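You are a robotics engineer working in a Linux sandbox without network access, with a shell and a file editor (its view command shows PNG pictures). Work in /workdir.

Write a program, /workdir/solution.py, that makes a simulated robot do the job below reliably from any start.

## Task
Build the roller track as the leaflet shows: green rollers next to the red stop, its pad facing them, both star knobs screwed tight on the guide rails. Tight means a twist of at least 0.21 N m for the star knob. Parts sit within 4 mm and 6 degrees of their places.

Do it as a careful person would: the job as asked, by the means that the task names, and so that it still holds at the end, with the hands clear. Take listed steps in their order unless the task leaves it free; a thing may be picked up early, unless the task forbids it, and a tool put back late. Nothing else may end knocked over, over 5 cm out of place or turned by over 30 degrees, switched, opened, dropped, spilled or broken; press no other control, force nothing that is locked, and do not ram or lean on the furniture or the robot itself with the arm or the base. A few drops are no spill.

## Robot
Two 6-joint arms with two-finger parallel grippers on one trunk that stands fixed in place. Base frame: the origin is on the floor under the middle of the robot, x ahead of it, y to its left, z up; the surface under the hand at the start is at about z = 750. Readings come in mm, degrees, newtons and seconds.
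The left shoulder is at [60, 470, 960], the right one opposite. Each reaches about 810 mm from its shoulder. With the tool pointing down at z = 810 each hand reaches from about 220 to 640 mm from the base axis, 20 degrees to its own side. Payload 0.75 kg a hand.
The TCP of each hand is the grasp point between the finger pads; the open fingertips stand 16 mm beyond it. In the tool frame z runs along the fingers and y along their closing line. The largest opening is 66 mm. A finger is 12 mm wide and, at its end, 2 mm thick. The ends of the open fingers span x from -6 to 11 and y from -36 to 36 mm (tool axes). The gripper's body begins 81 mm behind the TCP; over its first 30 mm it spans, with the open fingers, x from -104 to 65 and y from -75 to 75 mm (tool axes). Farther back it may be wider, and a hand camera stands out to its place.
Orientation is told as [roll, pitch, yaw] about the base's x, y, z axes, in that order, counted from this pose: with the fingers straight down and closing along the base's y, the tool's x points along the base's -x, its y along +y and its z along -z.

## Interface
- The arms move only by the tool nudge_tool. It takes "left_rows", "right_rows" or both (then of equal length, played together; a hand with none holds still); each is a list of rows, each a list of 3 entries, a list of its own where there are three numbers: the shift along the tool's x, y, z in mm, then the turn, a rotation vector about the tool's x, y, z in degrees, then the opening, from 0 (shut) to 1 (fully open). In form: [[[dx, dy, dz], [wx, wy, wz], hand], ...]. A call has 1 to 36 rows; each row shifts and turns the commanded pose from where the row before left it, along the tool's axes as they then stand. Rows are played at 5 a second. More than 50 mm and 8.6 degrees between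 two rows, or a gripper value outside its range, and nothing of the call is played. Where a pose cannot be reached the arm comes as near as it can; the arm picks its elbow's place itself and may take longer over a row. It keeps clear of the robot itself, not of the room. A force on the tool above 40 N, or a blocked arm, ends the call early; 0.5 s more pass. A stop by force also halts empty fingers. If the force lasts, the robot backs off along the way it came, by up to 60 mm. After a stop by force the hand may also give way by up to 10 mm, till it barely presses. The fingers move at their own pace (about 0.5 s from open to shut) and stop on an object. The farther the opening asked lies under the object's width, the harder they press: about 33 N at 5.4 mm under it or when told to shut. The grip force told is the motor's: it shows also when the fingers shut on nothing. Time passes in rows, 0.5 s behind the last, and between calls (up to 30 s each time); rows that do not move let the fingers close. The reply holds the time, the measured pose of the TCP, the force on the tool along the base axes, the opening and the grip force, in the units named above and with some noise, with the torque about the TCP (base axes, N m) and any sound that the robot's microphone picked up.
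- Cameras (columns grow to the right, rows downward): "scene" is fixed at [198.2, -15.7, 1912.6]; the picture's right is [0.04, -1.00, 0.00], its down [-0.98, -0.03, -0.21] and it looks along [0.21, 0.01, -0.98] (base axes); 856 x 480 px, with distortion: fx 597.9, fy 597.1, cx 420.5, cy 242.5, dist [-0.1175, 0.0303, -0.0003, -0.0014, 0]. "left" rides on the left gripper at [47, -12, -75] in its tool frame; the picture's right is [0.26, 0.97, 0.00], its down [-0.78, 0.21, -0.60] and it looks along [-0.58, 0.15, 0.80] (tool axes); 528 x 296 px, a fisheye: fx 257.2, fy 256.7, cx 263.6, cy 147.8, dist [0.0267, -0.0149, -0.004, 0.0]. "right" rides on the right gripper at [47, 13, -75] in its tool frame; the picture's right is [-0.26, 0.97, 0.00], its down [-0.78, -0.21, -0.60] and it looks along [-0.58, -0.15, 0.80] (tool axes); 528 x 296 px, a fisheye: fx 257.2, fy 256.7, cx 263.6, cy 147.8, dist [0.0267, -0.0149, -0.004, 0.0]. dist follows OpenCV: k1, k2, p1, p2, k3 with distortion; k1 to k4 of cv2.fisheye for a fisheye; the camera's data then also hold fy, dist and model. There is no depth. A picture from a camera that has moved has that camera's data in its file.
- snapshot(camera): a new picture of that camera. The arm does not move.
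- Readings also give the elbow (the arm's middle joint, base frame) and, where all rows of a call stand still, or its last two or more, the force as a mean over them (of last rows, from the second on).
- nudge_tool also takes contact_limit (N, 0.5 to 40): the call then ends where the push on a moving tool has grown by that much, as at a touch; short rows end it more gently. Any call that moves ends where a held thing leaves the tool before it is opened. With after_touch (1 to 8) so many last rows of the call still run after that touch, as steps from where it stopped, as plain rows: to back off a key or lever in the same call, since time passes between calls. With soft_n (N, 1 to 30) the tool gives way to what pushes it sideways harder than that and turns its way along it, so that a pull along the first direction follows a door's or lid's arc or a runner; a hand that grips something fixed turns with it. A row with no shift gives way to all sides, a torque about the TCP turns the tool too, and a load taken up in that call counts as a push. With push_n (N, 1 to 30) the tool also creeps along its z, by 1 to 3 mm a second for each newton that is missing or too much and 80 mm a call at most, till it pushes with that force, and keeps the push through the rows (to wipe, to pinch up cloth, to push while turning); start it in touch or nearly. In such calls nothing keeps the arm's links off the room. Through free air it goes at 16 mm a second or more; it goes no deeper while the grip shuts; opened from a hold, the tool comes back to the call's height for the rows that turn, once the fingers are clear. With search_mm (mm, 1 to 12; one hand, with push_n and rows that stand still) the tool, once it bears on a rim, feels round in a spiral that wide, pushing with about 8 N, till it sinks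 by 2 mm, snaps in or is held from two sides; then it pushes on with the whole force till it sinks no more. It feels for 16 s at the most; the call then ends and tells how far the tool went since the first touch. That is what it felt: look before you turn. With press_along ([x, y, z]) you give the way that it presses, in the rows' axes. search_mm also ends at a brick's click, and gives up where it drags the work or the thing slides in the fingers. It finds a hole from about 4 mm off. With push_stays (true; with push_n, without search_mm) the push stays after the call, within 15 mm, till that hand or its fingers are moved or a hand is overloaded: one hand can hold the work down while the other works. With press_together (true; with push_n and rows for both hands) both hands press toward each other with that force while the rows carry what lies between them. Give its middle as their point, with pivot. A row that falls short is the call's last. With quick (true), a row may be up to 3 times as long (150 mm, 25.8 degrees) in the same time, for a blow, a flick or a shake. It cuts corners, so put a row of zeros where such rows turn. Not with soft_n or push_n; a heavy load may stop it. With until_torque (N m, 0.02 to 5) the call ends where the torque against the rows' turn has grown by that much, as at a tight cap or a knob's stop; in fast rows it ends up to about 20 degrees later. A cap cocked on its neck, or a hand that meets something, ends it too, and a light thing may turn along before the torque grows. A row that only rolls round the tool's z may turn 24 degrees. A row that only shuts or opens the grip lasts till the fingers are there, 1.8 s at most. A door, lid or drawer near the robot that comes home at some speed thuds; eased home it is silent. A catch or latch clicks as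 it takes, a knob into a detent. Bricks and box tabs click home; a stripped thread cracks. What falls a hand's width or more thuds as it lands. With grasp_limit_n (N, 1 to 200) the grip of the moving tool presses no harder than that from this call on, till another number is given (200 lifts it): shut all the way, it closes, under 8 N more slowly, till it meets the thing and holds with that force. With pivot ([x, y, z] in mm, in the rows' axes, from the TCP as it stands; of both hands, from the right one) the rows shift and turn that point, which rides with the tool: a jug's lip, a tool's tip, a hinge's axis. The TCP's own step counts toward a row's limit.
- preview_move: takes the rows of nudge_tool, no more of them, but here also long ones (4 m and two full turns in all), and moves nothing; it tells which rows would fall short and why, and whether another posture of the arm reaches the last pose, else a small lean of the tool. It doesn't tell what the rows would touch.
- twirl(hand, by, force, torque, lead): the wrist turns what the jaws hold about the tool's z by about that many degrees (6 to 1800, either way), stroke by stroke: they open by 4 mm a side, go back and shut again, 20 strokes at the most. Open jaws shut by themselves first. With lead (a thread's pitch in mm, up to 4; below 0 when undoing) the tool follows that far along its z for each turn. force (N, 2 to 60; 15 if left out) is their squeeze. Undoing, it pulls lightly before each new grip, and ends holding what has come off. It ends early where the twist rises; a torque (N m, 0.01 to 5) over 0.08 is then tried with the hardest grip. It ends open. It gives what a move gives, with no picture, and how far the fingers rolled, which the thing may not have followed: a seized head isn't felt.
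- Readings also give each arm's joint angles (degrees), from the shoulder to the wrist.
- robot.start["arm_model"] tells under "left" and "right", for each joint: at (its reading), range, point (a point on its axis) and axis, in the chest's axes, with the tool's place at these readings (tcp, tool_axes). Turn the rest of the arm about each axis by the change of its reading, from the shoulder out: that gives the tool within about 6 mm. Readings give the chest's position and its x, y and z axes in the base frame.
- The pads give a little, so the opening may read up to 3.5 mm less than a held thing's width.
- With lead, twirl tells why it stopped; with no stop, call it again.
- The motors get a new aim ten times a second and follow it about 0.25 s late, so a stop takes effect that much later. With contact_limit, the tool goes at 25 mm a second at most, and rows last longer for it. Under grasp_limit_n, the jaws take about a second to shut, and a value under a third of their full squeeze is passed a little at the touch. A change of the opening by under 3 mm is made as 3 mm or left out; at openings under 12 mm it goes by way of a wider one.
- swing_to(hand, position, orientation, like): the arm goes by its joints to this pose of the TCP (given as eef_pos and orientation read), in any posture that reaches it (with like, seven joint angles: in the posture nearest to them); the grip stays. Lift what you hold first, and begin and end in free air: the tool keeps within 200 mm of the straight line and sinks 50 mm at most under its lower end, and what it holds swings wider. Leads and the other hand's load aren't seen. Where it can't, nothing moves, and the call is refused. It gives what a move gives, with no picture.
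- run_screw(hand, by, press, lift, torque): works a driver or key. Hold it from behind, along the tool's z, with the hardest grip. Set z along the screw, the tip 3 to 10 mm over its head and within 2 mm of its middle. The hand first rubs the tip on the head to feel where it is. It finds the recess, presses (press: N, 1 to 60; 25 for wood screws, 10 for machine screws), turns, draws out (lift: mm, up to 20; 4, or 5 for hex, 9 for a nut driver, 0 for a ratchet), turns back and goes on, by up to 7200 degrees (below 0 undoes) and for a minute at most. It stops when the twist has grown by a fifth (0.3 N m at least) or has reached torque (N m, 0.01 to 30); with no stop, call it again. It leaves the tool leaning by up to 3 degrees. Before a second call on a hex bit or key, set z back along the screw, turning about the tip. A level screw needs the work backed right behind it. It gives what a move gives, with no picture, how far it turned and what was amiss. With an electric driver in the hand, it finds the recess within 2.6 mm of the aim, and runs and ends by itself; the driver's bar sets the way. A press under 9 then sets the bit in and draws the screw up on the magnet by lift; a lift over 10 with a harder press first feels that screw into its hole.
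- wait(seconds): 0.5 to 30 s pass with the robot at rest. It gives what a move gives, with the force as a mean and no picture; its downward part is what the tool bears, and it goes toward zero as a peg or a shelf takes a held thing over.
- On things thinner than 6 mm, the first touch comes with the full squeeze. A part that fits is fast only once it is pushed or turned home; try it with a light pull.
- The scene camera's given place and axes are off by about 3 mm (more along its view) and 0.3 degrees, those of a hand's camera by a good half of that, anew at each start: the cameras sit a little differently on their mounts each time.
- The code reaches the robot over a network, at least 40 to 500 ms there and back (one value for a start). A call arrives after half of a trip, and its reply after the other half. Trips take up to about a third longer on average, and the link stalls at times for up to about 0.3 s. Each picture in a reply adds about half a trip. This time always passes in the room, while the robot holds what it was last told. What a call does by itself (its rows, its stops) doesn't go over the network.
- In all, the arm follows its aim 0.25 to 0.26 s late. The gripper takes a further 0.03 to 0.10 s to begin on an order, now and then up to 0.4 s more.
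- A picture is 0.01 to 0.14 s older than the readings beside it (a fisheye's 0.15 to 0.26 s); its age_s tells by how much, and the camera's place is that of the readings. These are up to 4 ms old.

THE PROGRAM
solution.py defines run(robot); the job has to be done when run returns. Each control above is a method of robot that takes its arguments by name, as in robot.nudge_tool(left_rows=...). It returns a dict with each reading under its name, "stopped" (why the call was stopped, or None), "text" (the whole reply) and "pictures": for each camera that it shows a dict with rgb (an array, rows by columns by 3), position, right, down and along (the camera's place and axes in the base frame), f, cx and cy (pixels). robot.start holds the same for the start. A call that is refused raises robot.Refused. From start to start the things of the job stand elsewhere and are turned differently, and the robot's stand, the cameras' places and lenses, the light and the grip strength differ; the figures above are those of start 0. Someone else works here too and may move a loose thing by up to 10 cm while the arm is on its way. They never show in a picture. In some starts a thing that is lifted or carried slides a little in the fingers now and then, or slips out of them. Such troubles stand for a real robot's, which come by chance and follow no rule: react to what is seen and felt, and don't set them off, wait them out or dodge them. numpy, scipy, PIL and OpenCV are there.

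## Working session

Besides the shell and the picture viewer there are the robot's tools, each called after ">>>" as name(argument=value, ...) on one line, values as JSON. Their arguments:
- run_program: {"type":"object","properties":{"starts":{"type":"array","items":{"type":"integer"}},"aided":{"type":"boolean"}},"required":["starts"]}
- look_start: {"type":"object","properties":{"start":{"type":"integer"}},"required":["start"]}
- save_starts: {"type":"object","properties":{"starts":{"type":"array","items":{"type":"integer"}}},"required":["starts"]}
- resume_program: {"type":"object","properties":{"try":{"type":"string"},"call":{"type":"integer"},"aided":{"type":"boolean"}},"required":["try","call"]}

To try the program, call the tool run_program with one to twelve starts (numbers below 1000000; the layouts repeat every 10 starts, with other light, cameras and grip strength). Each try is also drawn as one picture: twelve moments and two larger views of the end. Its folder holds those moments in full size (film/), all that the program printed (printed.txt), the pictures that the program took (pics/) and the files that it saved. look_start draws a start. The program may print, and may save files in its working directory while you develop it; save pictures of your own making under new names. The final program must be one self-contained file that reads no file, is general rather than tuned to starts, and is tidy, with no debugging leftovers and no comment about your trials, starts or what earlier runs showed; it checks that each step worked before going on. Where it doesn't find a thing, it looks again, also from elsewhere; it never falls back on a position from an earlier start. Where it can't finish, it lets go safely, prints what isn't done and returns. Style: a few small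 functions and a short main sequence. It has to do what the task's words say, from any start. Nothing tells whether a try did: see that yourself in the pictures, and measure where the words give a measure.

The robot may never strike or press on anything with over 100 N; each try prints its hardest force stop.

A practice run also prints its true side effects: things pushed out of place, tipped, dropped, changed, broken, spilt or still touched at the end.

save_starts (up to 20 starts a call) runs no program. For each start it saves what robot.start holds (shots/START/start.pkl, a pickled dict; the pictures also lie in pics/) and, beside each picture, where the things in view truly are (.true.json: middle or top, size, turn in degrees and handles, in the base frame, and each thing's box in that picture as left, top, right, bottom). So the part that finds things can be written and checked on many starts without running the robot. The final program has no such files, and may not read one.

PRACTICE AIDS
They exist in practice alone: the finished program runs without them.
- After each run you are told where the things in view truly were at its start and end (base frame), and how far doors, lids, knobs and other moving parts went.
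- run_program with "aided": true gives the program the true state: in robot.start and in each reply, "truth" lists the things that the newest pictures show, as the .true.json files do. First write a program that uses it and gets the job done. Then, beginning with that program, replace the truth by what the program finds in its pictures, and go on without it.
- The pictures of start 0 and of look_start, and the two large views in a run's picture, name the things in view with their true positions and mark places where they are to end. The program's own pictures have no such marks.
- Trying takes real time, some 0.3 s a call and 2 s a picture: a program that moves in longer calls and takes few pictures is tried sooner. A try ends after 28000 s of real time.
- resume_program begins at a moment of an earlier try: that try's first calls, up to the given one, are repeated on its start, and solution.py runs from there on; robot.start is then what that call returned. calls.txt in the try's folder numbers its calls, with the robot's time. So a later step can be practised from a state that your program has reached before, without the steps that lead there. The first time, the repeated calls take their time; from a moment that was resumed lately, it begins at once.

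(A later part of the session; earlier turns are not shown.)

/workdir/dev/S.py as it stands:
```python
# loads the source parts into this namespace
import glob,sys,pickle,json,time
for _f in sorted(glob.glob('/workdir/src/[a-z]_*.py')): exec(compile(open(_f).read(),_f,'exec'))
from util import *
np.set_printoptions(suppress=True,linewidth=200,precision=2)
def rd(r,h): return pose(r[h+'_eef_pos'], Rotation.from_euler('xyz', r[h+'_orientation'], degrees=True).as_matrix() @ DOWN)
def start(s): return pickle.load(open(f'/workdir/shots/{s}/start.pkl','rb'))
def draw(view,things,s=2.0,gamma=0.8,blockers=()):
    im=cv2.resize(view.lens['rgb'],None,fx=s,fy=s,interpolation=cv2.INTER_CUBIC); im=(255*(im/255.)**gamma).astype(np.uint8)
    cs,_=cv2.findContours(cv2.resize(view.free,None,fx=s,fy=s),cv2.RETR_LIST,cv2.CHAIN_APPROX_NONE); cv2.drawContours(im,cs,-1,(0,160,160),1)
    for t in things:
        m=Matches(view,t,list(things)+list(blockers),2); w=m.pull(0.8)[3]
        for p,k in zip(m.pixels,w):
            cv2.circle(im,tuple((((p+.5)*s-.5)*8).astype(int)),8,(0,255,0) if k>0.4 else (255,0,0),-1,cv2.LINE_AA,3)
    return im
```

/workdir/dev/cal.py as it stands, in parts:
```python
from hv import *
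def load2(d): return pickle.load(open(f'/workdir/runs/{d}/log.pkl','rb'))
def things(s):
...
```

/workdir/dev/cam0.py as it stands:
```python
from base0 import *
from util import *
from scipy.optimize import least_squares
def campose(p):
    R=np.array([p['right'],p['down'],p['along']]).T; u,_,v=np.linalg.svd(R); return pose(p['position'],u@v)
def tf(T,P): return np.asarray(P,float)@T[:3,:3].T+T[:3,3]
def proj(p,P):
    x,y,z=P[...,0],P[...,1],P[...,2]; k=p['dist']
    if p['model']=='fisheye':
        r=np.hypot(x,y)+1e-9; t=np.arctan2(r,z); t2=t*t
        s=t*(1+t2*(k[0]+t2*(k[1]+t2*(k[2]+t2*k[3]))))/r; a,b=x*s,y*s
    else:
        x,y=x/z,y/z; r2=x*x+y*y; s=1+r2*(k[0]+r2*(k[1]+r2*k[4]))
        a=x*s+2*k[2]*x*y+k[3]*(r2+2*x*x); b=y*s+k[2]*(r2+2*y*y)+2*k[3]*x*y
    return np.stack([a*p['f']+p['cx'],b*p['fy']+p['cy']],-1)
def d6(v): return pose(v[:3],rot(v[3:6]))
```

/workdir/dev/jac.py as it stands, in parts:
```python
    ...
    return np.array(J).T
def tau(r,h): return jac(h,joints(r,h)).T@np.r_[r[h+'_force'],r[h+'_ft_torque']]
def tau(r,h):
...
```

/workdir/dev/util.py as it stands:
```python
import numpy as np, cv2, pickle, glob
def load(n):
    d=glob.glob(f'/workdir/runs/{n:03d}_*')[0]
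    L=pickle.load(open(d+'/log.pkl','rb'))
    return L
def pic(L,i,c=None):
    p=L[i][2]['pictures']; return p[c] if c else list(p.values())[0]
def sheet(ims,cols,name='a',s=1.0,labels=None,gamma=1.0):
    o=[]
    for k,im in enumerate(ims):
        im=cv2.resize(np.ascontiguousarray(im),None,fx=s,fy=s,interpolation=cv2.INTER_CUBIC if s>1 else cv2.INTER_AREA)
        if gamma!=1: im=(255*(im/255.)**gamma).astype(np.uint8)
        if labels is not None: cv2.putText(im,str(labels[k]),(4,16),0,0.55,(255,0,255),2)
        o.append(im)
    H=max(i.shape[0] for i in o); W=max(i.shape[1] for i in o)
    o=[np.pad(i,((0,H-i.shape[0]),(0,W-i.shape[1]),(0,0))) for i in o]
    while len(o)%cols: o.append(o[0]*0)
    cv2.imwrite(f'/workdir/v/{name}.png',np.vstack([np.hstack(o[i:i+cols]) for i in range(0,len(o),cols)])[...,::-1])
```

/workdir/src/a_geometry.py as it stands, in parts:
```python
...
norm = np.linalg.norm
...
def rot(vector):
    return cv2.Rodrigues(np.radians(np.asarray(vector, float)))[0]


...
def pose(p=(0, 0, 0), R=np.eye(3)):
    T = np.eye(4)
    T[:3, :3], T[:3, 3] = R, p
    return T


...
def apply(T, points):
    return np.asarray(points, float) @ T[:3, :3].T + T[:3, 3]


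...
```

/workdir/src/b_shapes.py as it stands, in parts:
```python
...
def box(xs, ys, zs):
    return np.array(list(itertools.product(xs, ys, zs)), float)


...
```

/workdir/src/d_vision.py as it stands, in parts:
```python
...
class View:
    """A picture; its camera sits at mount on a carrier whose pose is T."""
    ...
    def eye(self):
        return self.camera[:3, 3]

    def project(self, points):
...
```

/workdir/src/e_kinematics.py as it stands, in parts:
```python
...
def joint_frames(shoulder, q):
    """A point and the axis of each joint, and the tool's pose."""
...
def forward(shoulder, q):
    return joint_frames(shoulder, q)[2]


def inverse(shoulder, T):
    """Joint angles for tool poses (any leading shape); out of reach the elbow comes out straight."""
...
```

View /workdir/start0/pics/000_scene.png

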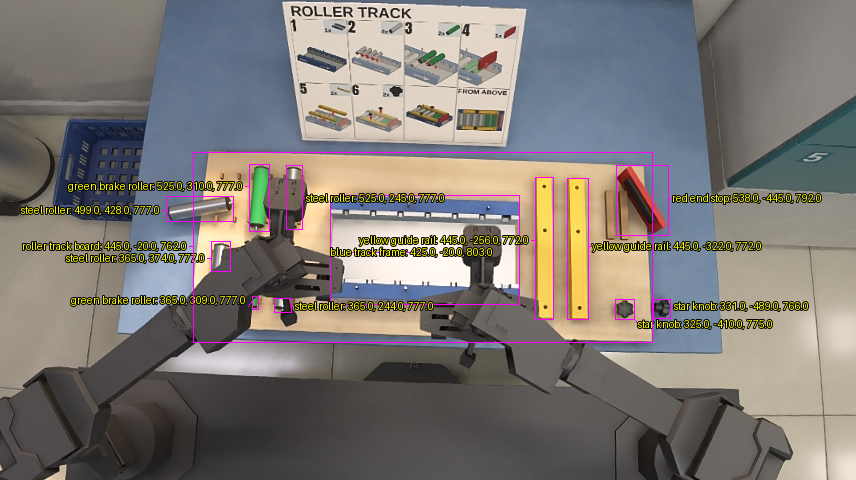

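```bash
cd /workdir; export OMP_NUM_THREADS=1; cat > /tmp/l.py <<'E'
import json,glob
for s in range(10):
    d={}
    for f in sorted(glob.glob(f'/workdir/shots/{s}/pics/*.true.json'))+sorted(glob.glob(f'/workdir/shots/{s+10}/pics/*.true.json')):
        j=json.load(open(f)); j=j if isinstance(j,list) else j.get('things',j)
        for t in j: d.setdefault(t['name'],t)
    print('==',s)
    for n,t in sorted(d.items()):
        print('  ',n,{k:v for k,v in t.items() if k not in('name','box')})
E
python3 /tmp/l.py | head -60; cd dev; python3 -c "
from S import *
sheet([start(s)['pictures']['scene']['rgb'] for s in range(10)],2,'a',1.0,labels=list(range(10)))"
```

```text
== 0
   blue track frame {'centre': [425.0, -20.0, 803.0], 'size': [360.0, 196.0, 82.0], 'yaw': -90.0, 'tilt': 0, 'foot_top_z': [762.0, 844.0]}
   green brake roller {'centre': [365.0, 309.0, 777.0], 'size': [30.0, 136.0, 30.0], 'yaw': -90.0, 'tilt': 3, 'foot_top_z': [761.0, 793.0]}
   red end stop {'centre': [538.0, -445.0, 792.0], 'size': [20.0, 136.0, 60.0], 'yaw': -60.0, 'tilt': 0, 'foot_top_z': [762.0, 822.0]}
   roller track board {'centre': [445.0, -20.0, 762.0], 'size': [900.0, 360.0, 25.0], 'yaw': -90.0, 'tilt': 0, 'foot_top_z': [750.0, 775.0]}
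   star knob {'centre': [325.0, -410.0, 775.0], 'size': [33.0, 33.0, 26.0], 'yaw': 90.0, 'tilt': 0, 'foot_top_z': [762.0, 788.0]}
   steel roller {'centre': [365.0, 244.0, 777.0], 'size': [30.0, 136.0, 30.0], 'yaw': -90.0, 'tilt': 3, 'foot_top_z': [761.0, 793.0]}
   yellow guide rail {'centre': [445.0, -256.0, 772.0], 'size': [280.0, 30.0, 20.0], 'yaw': -180.0, 'tilt': 0, 'foot_top_z': [762.0, 782.0]}
== 1
   blue track frame {'centre': [521.0, 4.0, 803.0], 'size': [360.0, 196.0, 82.0], 'yaw': 81.0, 'tilt': 0, 'foot_top_z': [762.0, 844.0]}
   green brake roller {'centre': [465.0, 309.0, 777.0], 'size': [30.0, 136.0, 30.0], 'yaw': -90.0, 'tilt': 3, 'foot_top_z': [761.0, 793.0]}
   red end stop {'centre': [627.0, -478.0, 780.0], 'size': [20.0, 136.0, 60.0], 'yaw': -95.0, 'tilt': 0, 'foot_top_z': [750.0, 810.0]}
   roller track board {'centre': [545.0, -20.0, 762.0], 'size': [900.0, 360.0, 25.0], 'yaw': -90.0, 'tilt': 0, 'foot_top_z': [750.0, 775.0]}
   star knob {'centre': [460.0, -373.0, 775.0], 'size': [33.0, 33.0, 26.0], 'yaw': 1.0, 'tilt': 0, 'foot_top_z': [762.0, 788.0]}
   steel roller {'centre': [465.0, 244.0, 777.0], 'size': [30.0, 136.0, 30.0], 'yaw': -90.0, 'tilt': 3, 'foot_top_z': [761.0, 793.0]}
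   yellow guide rail {'centre': [545.0, -256.0, 772.0], 'size': [280.0, 30.0, 20.0], 'yaw': -180.0, 'tilt': 0, 'foot_top_z': [762.0, 782.0]}
== 2
   blue track frame {'centre': [442.0, 42.0, 803.0], 'size': [360.0, 196.0, 82.0], 'yaw': -55.0, 'tilt': 0, 'foot_top_z': [762.0, 844.0]}
   green brake roller {'centre': [365.0, 359.0, 777.0], 'size': [30.0, 136.0, 30.0], 'yaw': -90.0, 'tilt': 3, 'foot_top_z': [761.0, 793.0]}
   red end stop {'centre': [526.0, -476.0, 766.0], 'size': [20.0, 136.0, 60.0], 'yaw': 90.0, 'tilt': 94, 'foot_top_z': [750.0, 783.0]}
   roller track board {'centre': [445.0, 30.0, 762.0], 'size': [900.0, 360.0, 25.0], 'yaw': -90.0, 'tilt': 0, 'foot_top_z': [750.0, 775.0]}
   star knob {'centre': [321.0, -472.0, 763.0], 'size': [33.0, 33.0, 26.0], 'yaw': 51.0, 'tilt': 180, 'foot_top_z': [750.0, 776.0]}
   steel roller {'centre': [365.0, 294.0, 777.0], 'size': [30.0, 136.0, 30.0], 'yaw': -90.0, 'tilt': 3, 'foot_top_z': [761.0, 793.0]}
   yellow guide rail {'centre': [445.0, -206.0, 772.0], 'size': [280.0, 30.0, 20.0], 'yaw': -180.0, 'tilt': 0, 'foot_top_z': [762.0, 782.0]}
== 3
   blue track frame {'centre': [561.0, 34.0, 803.0], 'size': [360.0, 196.0, 82.0], 'yaw': 79.0, 'tilt': 0, 'foot_top_z': [762.0, 844.0]}
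   green brake roller {'centre': [465.0, 359.0, 777.0], 'size': [30.0, 136.0, 30.0], 'yaw': -90.0, 'tilt': 3, 'foot_top_z': [761.0, 793.0]}
   red end stop {'centre': [700.0, -321.0, 792.0], 'size': [20.0, 136.0, 60.0], 'yaw': -89.0, 'tilt': 0, 'foot_top_z': [762.0, 822.0]}
   roller track board {'centre': [545.0, 30.0, 762.0], 'size': [900.0, 360.0, 25.0], 'yaw': -90.0, 'tilt': 0, 'foot_top_z': [750.0, 775.0]}
   star knob {'centre': [432.0, -392.0, 775.0], 'size': [33.0, 33.0, 26.0], 'yaw': 126.0, 'tilt': 0, 'foot_top_z': [762.0, 788.0]}
   steel roller {'centre': [465.0, 294.0, 777.0], 'size': [30.0, 136.0, 30.0], 'yaw': -90.0, 'tilt': 3, 'foot_top_z': [761.0, 793.0]}
   yellow guide rail {'centre': [545.0, -206.0, 772.0], 'size': [280.0, 30.0, 20.0], 'yaw': -180.0, 'tilt': 0, 'foot_top_z': [762.0, 782.0]}
== 4
   blue track frame {'centre': [474.0, -40.0, 803.0], 'size': [360.0, 196.0, 82.0], 'yaw': -89.0, 'tilt': 0, 'foot_top_z': [762.0, 844.0]}
   green brake roller {'centre': [365.0, 309.0, 777.0], 'size': [30.0, 136.0, 30.0], 'yaw': -90.0, 'tilt': 3, 'foot_top_z': [761.0, 793.0]}
   leaflet {'centre': [771.0, -63.0, 883.0], 'size': [420.0, 193.0, 265.0], 'yaw': -85.0, 'tilt': 0, 'foot_top_z': [750.0, 1015.0]}
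   red end stop {'centre': [562.0, -515.0, 760.0], 'size': [20.0, 136.0, 60.0], 'yaw': 98.0, 'tilt': 90, 'foot_top_z': [750.0, 770.0]}
   roller track board {'centre': [445.0, -20.0, 762.0], 'size': [900.0, 360.0, 25.0], 'yaw': -90.0, 'tilt': 0, 'foot_top_z': [750.0, 775.0]}
   star knob {'centre': [275.0, -362.0, 775.0], 'size': [33.0, 33.0, 26.0], 'yaw': 2.0, 'tilt': 0, 'foot_top_z': [762.0, 788.0]}
   steel roller {'centre': [365.0, 244.0, 777.0], 'size': [30.0, 136.0, 30.0], 'yaw': -90.0, 'tilt': 3, 'foot_top_z': [761.0, 793.0]}
   yellow guide rail {'centre': [445.0, -256.0, 772.0], 'size': [280.0, 30.0, 20.0], 'yaw': -180.0, 'tilt': 0, 'foot_top_z': [762.0, 782.0]}
== 5
   blue track frame {'centre': [425.0, -20.0, 803.0], 'size': [360.0, 196.0, 82.0], 'yaw': -90.0, 'tilt': 0, 'foot_top_z': [762.0, 844.0]}
   green brake roller {'centre': [365.0, 309.0, 777.0], 'size': [30.0, 136.0, 30.0], 'yaw': -90.0, 'tilt': 3, 'foot_top_z': [761.0, 793.0]}
   red end stop {'centre': [605.0, -397.0, 792.0], 'size': [20.0, 136.0, 60.0], 'yaw': 66.0, 'tilt': 0, 'foot_top_z': [762.0, 822.0]}
   roller track board {'centre': [445.0, -20.0, 762.0], 'size': [900.0, 360.0, 25.0], 'yaw': -90.0, 'tilt': 0, 'foot_top_z': [750.0, 775.0]}
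   star knob {'centre': [318.0, -444.0, 775.0], 'size': [33.0, 33.0, 26.0], 'yaw': 165.0, 'tilt': 0, 'foot_top_z': [762.0, 788.0]}
   steel roller {'centre': [291.0, 149.0, 777.0], 'size': [30.0, 136.0, 30.0], 'yaw': -1.0, 'tilt': 9, 'foot_top_z': [760.0, 794.0]}
   yellow guide rail {'centre': [445.0, -256.0, 772.0], 'size': [280.0, 30.0, 20.0], 'yaw': -180.0, 'tilt': 0, 'foot_top_z': [762.0, 782.0]}
== 6
   blue track frame {'centre': [425.0, 30.0, 803.0], 'size': [360.0, 196.0, 82.0], 'yaw': -90.0, 'tilt': 0, 'foot_top_z': [762.0, 844.0]}
   green brake roller {'centre': [365.0, 359.0, 777.0], 'size': [30.0, 136.0, 30.0], 'yaw': -90.0, 'tilt': 3, 'foot_top_z': [761.0, 793.0]}
   red end stop {'centre': [596.0, -413.0, 792.0], 'size': [20.0, 136.0, 60.0], 'yaw': -172.0, 'tilt': 0, 'foot_top_z': [762.0, 822.0]}
   roller track board {'centre': [445.0, 30.0, 762.0], 'size': [900.0, 360.0, 25.0], 'yaw': -90.0, 'tilt': 0, 'foot_top_z': [750.0, 775.0]}
   star knob {'centre': [305.0, -401.0, 775.0], 'size': [33.0, 33.0, 26.0], 'yaw': -161.0, 'tilt': 0, 'foot_top_z': [762.0, 788.0]}
   steel roller {'centre': [365.0, 294.0, 777.0], 'size': [30.0, 136.0, 30.0], 'yaw': -90.0, 'tilt': 3, 'foot_top_z': [761.0, 793.0]}
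   yellow guide rail {'centre': [445.0, -206.0, 772.0], 'size': [280.0, 30.0, 20.0], 'yaw': -180.0, 'tilt': 0, 'foot_top_z': [762.0, 782.0]}
== 7
   blue track frame {'centre': [425.0, -20.0, 803.0], 'size': [360.0, 196.0, 82.0], 'yaw': -90.0, 'tilt': 0, 'foot_top_z': [762.0, 844.0]}
   green brake roller {'centre': [365.0, 309.0, 777.0], 'size': [30.0, 136.0, 30.0], 'yaw': -90.0, 'tilt': 3, 'foot_top_z': [761.0, 793.0]}Exception ignored on flushing sys.stdout:
BrokenPipeError: [Errno 32] Broken pipe
```

View /workdir/v/a.png

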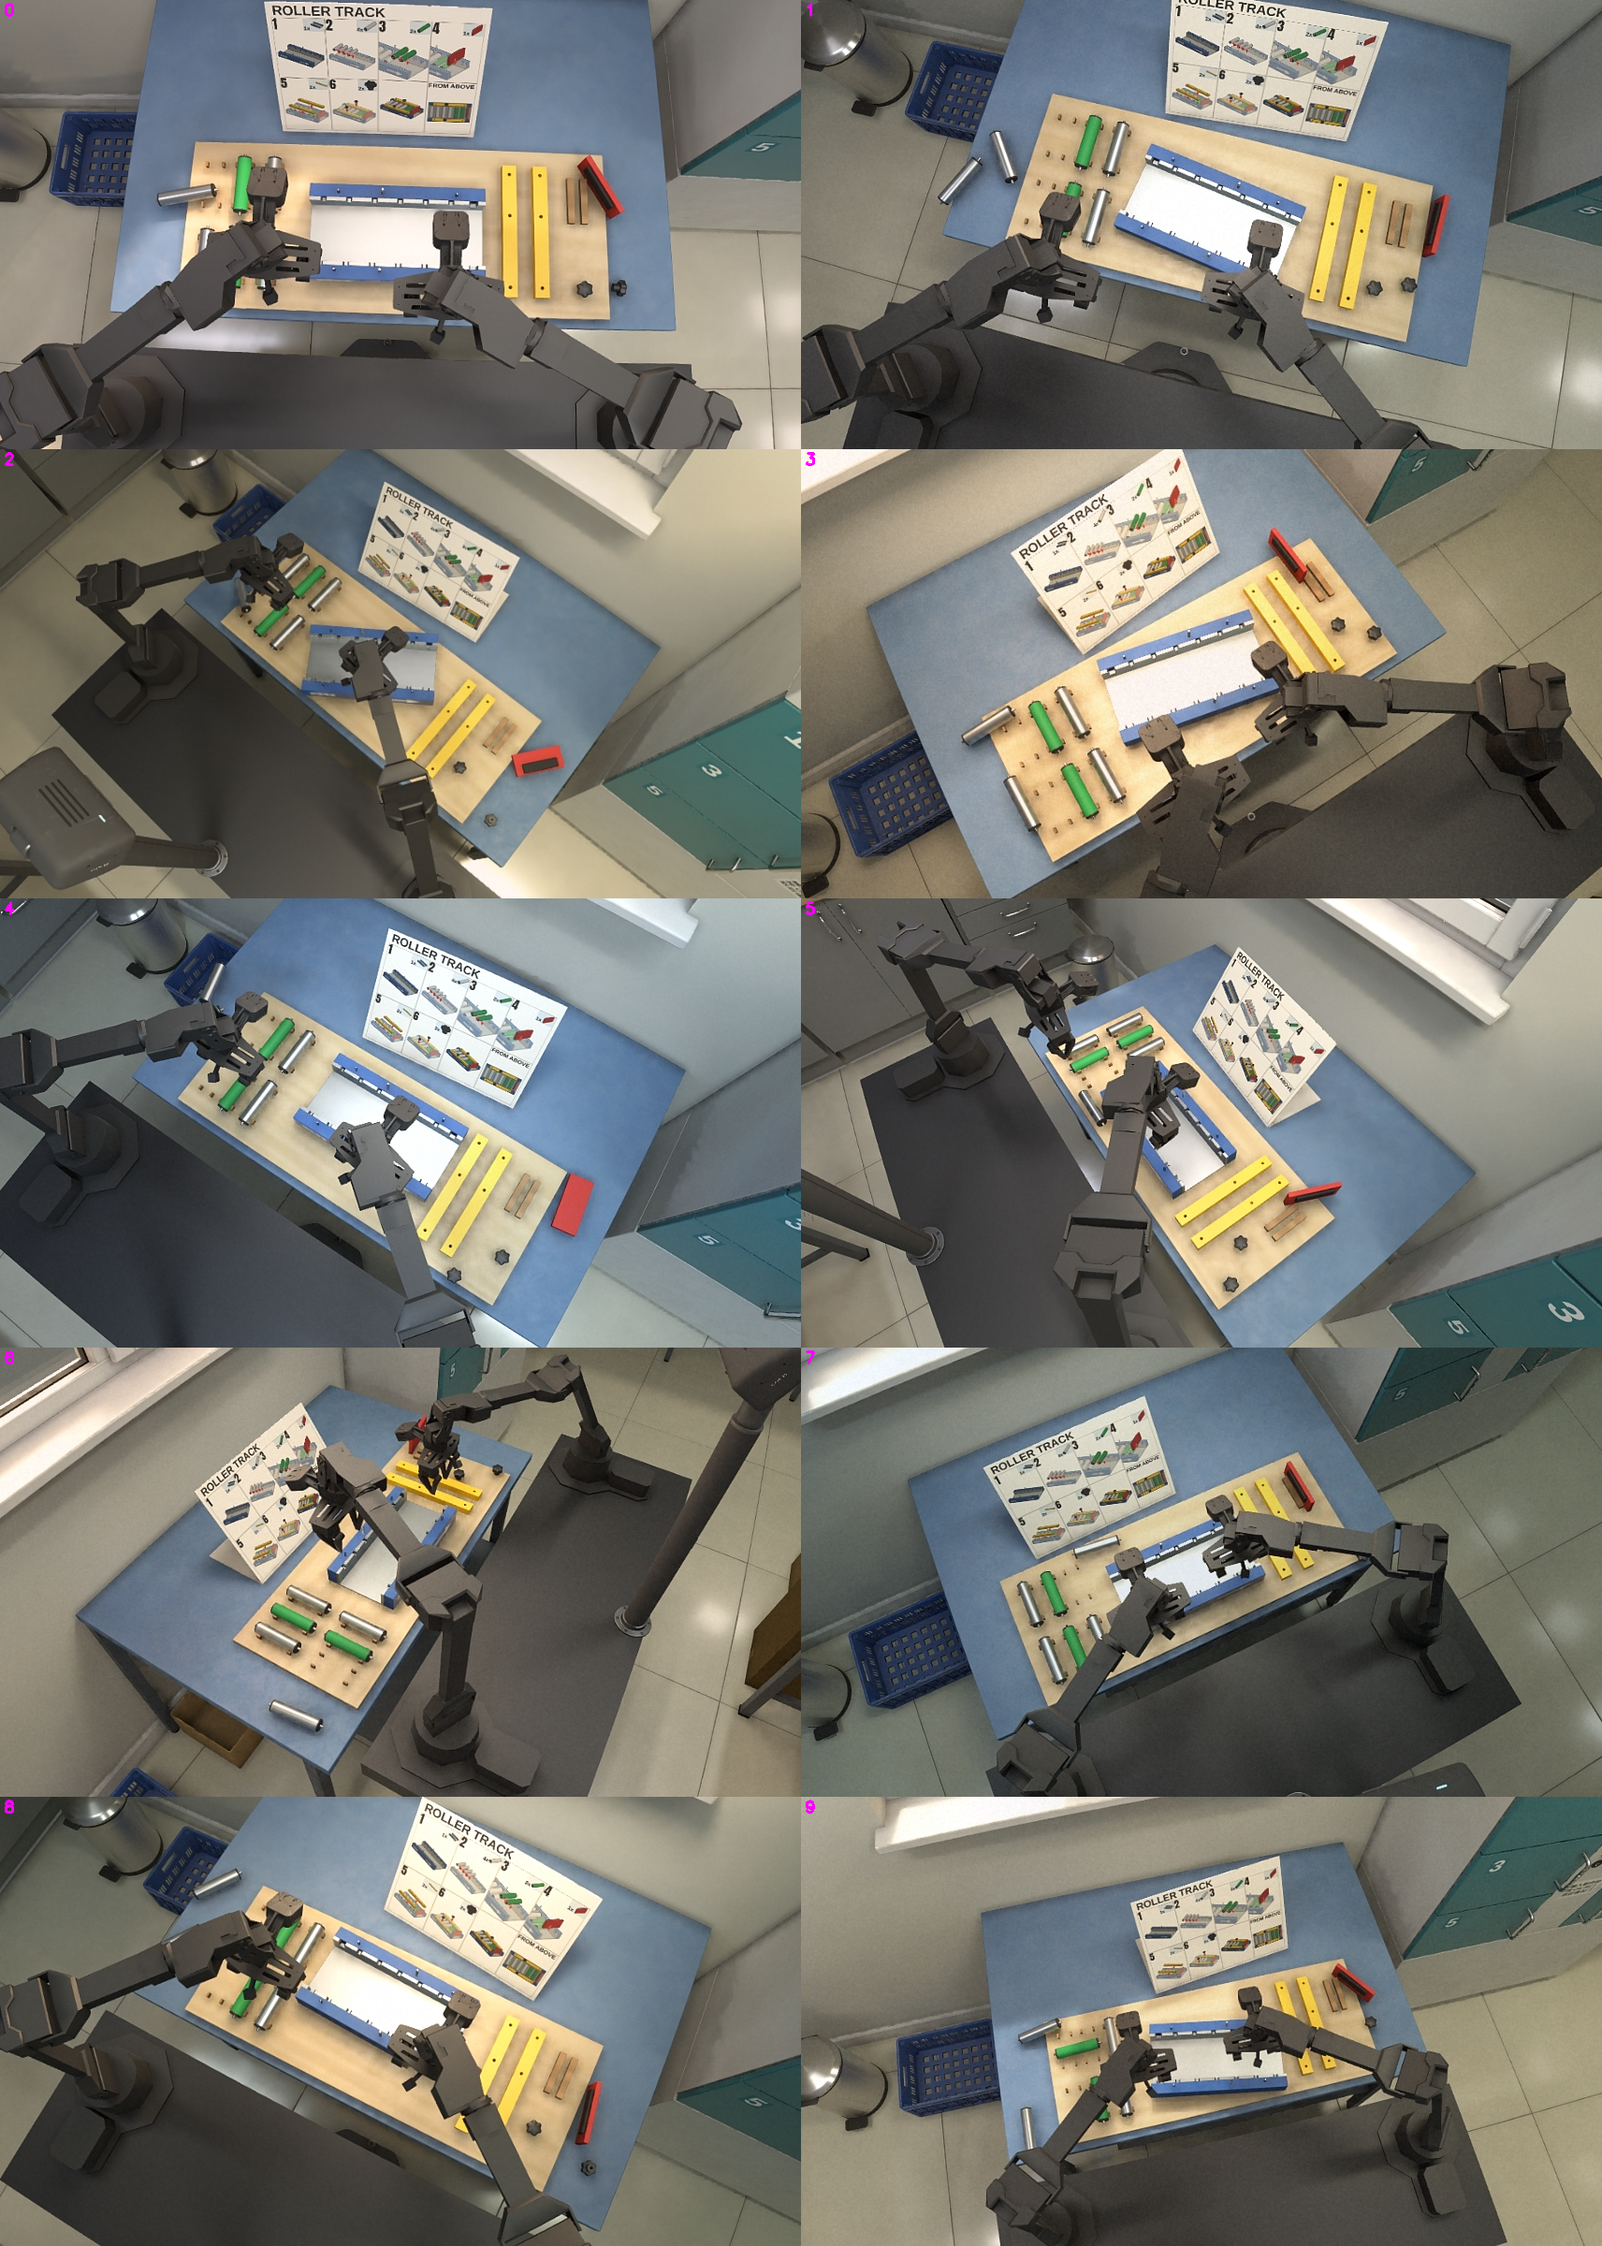

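```bash
cd /workdir/dev; export OMP_NUM_THREADS=1; cat > hand0.py <<'E'
from S import *
BOX=[box((-22,22),(-75,75),(-112,-81)), box((-104,-55),(-25,25),(-135,-81)), box((40,65),(-25,25),(-100,-72)), box((-30,30),(-35,35),(-215,-110))]
ims=[]
for s,h in[(6,'left'),(6,'right'),(5,'left'),(16,'left'),(16,'right'),(15,'left'),(0,'right'),(1,'left'),(8,'left'),(3,'right'),(2,'left'),(7,'right')]:
    st=start(s); v=View(st['pictures']['scene']); T=rd(st,h); c=v.project(apply(T,[0,0,-90])); d=norm(v.eye-apply(T,[0,0,-90])); k=400/(300*v.lens['f']/d)
    A=np.array([[k,0,200-k*c[0]],[0,k,200-k*c[1]]]); im=cv2.warpAffine(v.lens['rgb'],A,(400,400),flags=cv2.INTER_CUBIC); im=(255*(im/255.)**.55).astype(np.uint8)
    if len(sys.argv)>1:
      for b in BOX:
        p=v.project(apply(T,b))@A[:,:2].T+A[:,2]
        for i in range(8):
            for j in(1,2,4):
                if i&j==0: cv2.line(im,tuple(p[i].astype(int)),tuple(p[i|j].astype(int)),(255,0,0),1,cv2.LINE_AA)
    p=v.project(apply(T,[[0,0,0],[4,33,16],[4,-33,16]]))@A[:,:2].T+A[:,2]
    for q in p: cv2.circle(im,tuple(q.astype(int)),2,(0,255,0),-1)
    ims.append(im)
sheet(ims,4)
E
python3 hand0.py 1
```

```text
(no output)
```

View /workdir/v/a.png

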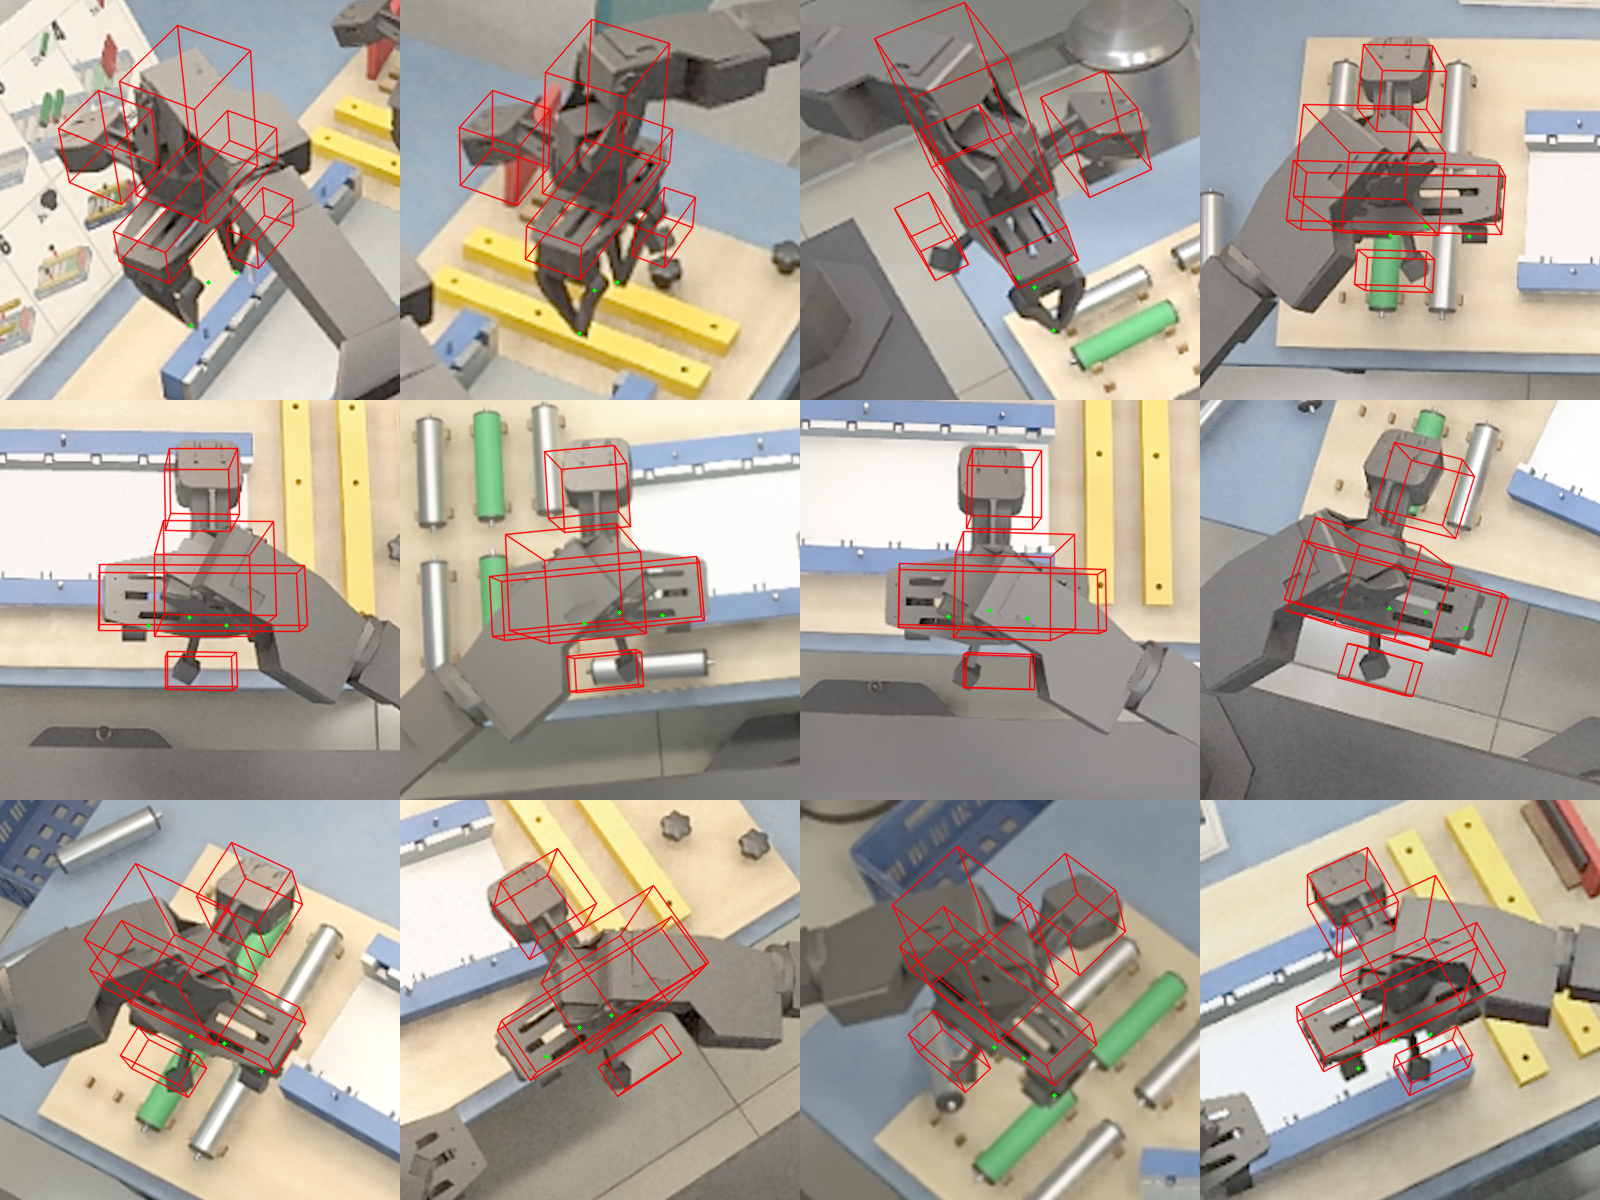

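```bash
cd /workdir/dev; export OMP_NUM_THREADS=1; cat jac.py; cat > lag.py <<'E'
from S import *
from scipy.optimize import least_squares
import matplotlib; matplotlib.use('Agg'); import matplotlib.pyplot as plt
fig,ax=plt.subplots(4,6,figsize=(20,12))
k=0
for d in('005_start0','005_start7'):
  L=pickle.load(open(f'/workdir/runs/{d}/log.pkl','rb'))
  for h in('left','right'):
    sh=np.array([60,470 if h=='left' else -470,960.]); C=np.eye(4); R=[]; q0=inverse(sh,rd(L[0][2],h)); qp=q0
    for n,kw,r in L[1:]:
        if h+'_rows' in kw:
            for row in kw[h+'_rows']: C=C@pose(row[0],rot(row[1]))
            q=inverse(sh,rd(r,h))
            if r[h+'_eef_pos'][2]>890: R.append((C,q,q-qp,np.r_[r[h+'_force'],r[h+'_ft_torque']]))
            qp=q
    Cs,Q,DQ,W=map(np.array,zip(*R))
    def lag(x): return inverse(sh,forward(sh,q0+x)@Cs)-Q
    def res(x): return (lag(x[:6])-x[6:]*np.sign(DQ)).ravel()
    x=least_squares(res,np.zeros(12),loss='soft_l1',f_scale=.05).x; print(d,h,x); l=lag(x[:6]*0)
    for j in range(6):
        lev=[]
        for q in Q:
            P,A,T=joint_frames(sh,q); hand=P[3]+T[:3,:3]@[0,0,80]; m=[(hand,1.0,5),((P[2]+P[3])/2,0.8,2),((P[1]+P[2])/2,0.8,1)]
            lev.append(sum(A[j]@np.cross(c-P[j],[0,0,-9.8*kk])/1000 for c,kk,ll in m if j<=ll))
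        ax[k,j].scatter(lev if 0<j<5 else DQ[:,j],l[:,j],c=np.clip(DQ[:,j],-6,6),cmap='coolwarm'); ax[k,j].grid()
    k+=1
plt.tight_layout(); plt.savefig('/workdir/v/a.png',dpi=80)
E
python3 lag.py
```

```text
from cam0 import *
np.set_printoptions(suppress=True,linewidth=200,formatter={'float':lambda x:'%5.2f'%x})
def jac(h,q):
    T=fk(h,q); J=[]
    for j in range(6):
        U=fk(h,q+np.eye(6)[j]*.01); J.append(np.r_[(U[:3,3]-T[:3,3])/1000,np.radians(rotvec(U[:3,:3]@T[:3,:3].T))]/np.radians(.01))
    return np.array(J).T
def tau(r,h): return jac(h,joints(r,h)).T@np.r_[r[h+'_force'],r[h+'_ft_torque']]
def tau(r,h):
    q=joints(r,h); T=fk(h,q); F=np.array(r[h+'_force']); return jac(h,q).T@np.r_[F,np.array(r[h+'_ft_torque'])+np.cross(-0.2*T[:3,2],F)]Traceback (most recent call last):
  File "/workdir/dev/lag.py", line 3, in <module>
    import matplotlib; matplotlib.use('Agg'); import matplotlib.pyplot as plt
    ^^^^^^^^^^^^^^^^^
ModuleNotFoundError: No module named 'matplotlib'
```

View /workdir/v/a.png

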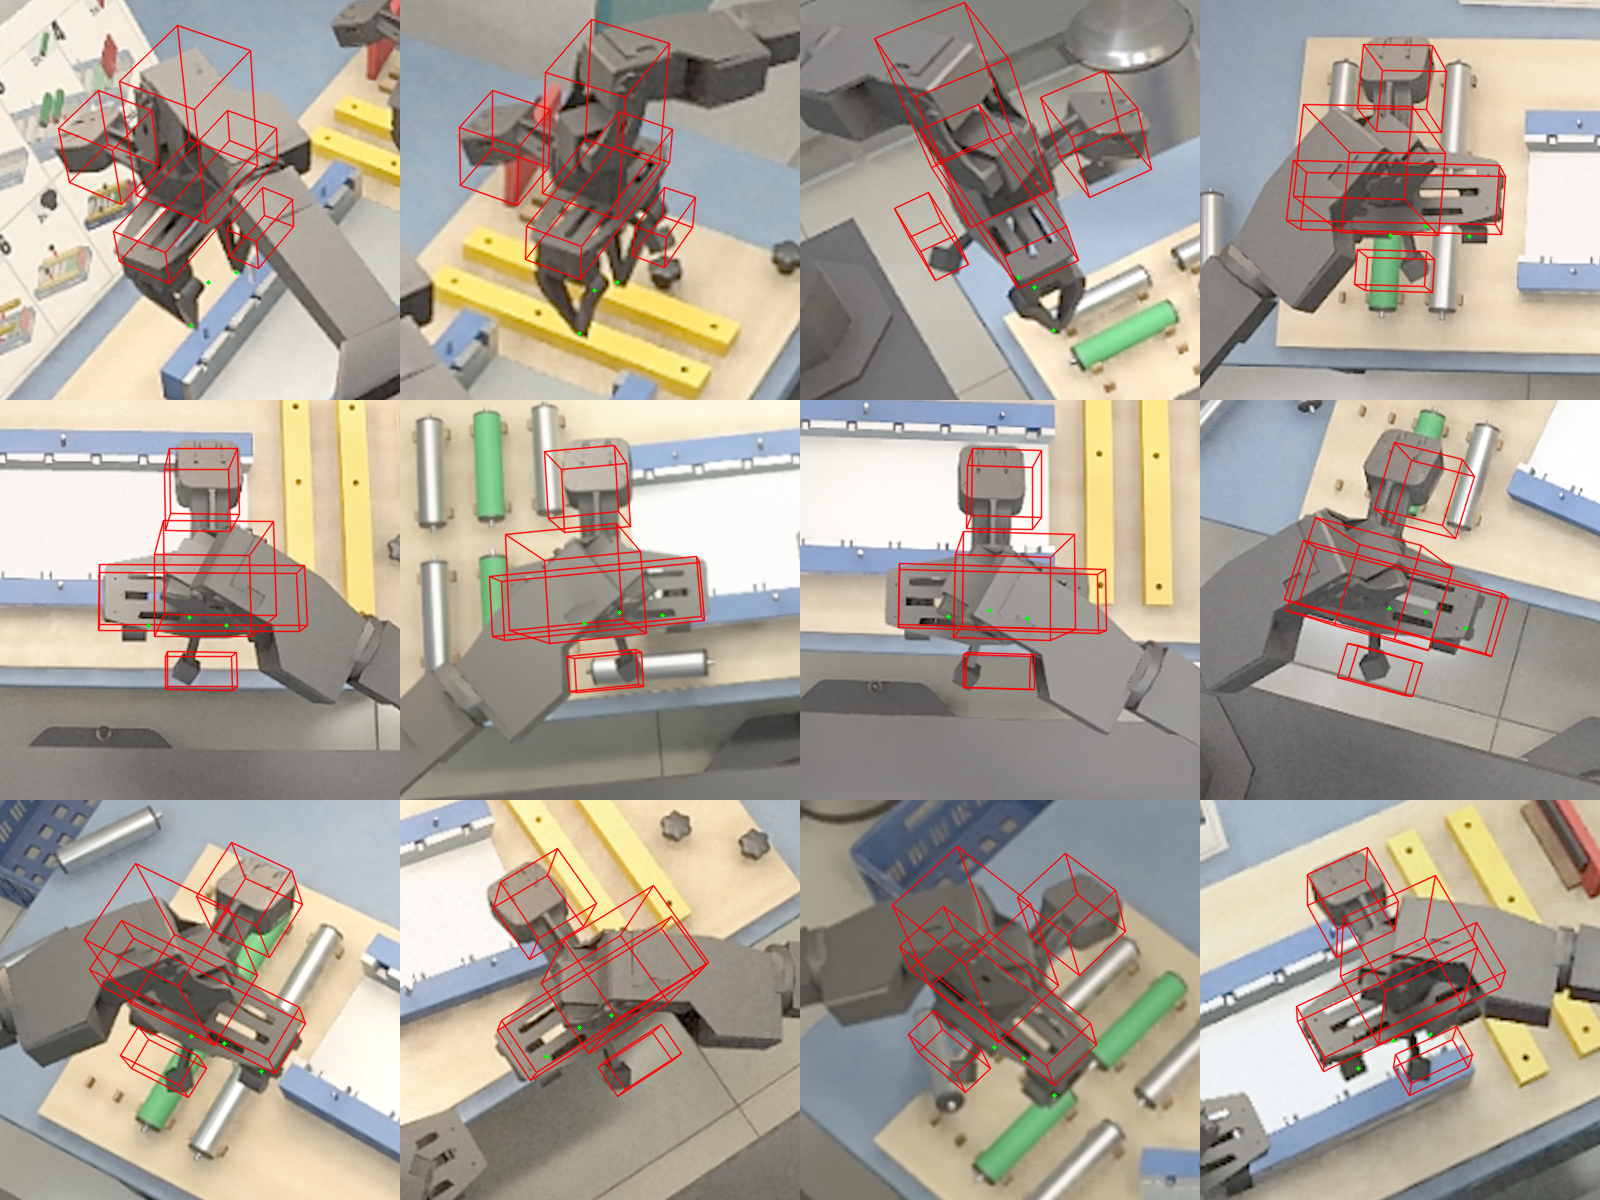

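```bash
cd /workdir/dev; export OMP_NUM_THREADS=1; cat >> util.py <<'E'
def plot(x,y,c=None,W=260,H=200,title=''):
    x,y=np.array(x,float),np.array(y,float); im=np.full((H,W,3),255,np.uint8)
    x0,x1,y0,y1=min(x.min(),0),max(x.max(),0)+1e-9,min(y.min(),0),max(y.max(),0)+1e-9
    f=lambda a,b:(int(10+(a-x0)/(x1-x0)*(W-20)),int(H-15-(b-y0)/(y1-y0)*(H-30)))
    cv2.line(im,f(x0,0),f(x1,0),(150,)*3); cv2.line(im,f(0,y0),f(0,y1),(150,)*3)
    for i in range(len(x)):
        k=0 if c is None else float(np.clip(c[i],-1,1)); cv2.circle(im,f(x[i],y[i]),2,(int(128+127*k),int(160-160*abs(k)),int(128-127*k)),-1)
    cv2.putText(im,f'{title} x {x0:.2f}..{x1:.2f} y {y0:.2f}..{y1:.2f}',(2,10),0,.36,(0,0,0)); cv2.rectangle(im,(0,0),(W-1,H-1),(0,0,0))
    return im
E
cat > lag.py <<'E'
from S import *
from scipy.optimize import least_squares
ims=[];im2=[]
for d in('005_start0','005_start7'):
  L=pickle.load(open(f'/workdir/runs/{d}/log.pkl','rb'))
  for h in('left','right'):
    sh=np.array([60,470 if h=='left' else -470,960.]); C=np.eye(4); R=[]; q0=inverse(sh,rd(L[0][2],h)); qp=q0
    for n,kw,r in L[1:]:
        if h+'_rows' in kw:
            for row in kw[h+'_rows']: C=C@pose(row[0],rot(row[1]))
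            q=inverse(sh,rd(r,h))
            if r[h+'_eef_pos'][2]>890: R.append((C,q,q-qp,np.r_[r[h+'_force'],r[h+'_ft_torque']]))
            qp=q
    Cs,Q,DQ,W=map(np.array,zip(*R))
    def lag(x): return inverse(sh,forward(sh,q0+x)@Cs)-Q
    def res(x): return (lag(x[:6])-x[6:]*np.sign(DQ)).ravel()
    x=least_squares(res,np.zeros(12),loss='soft_l1',f_scale=.05).x; print(d,h,x); l=lag(x[:6]*0)
    for j in range(6):
        lev=[];tau=[]
        for q,w in zip(Q,W):
            P,A,T=joint_frames(sh,q); hand=P[3]+T[:3,:3]@[0,0,80]; m=[(hand,1.0,5),((P[2]+P[3])/2,0.8,2),((P[1]+P[2])/2,0.8,1)]
            lev.append(sum(A[j]@np.cross(c-P[j],[0,0,-9.8*kk])/1000 for c,kk,ll in m if j<=ll)); tau.append(A[j]@(np.cross(P[3]-P[j],w[:3])/1000+w[3:]))
        ims.append(plot(lev if 0<j<5 else DQ[:,j],l[:,j],DQ[:,j]/6)); im2.append(plot(tau,l[:,j],DQ[:,j]/6))
sheet(ims+im2[:12],6)
E
python3 lag.py
```

```text
005_start0 left [ 0.03 -0.01 -0.06 -0.2  -0.19 -0.04  0.07  0.57  0.37  0.15  0.16  0.21]
005_start0 right [-0.43 -0.03 -0.03  0.5  -0.09 -0.34  0.01  0.68  0.28  0.18  0.29  0.2 ]
005_start7 left [ 0.14 -0.02 -0.34 -0.32 -0.04  0.09  0.01  0.56  0.35  0.13  0.16  0.14]
005_start7 right [-0.09  0.04 -0.09  0.31 -0.26 -0.19  0.03  0.68  0.44  0.18  0.15  0.22]
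```

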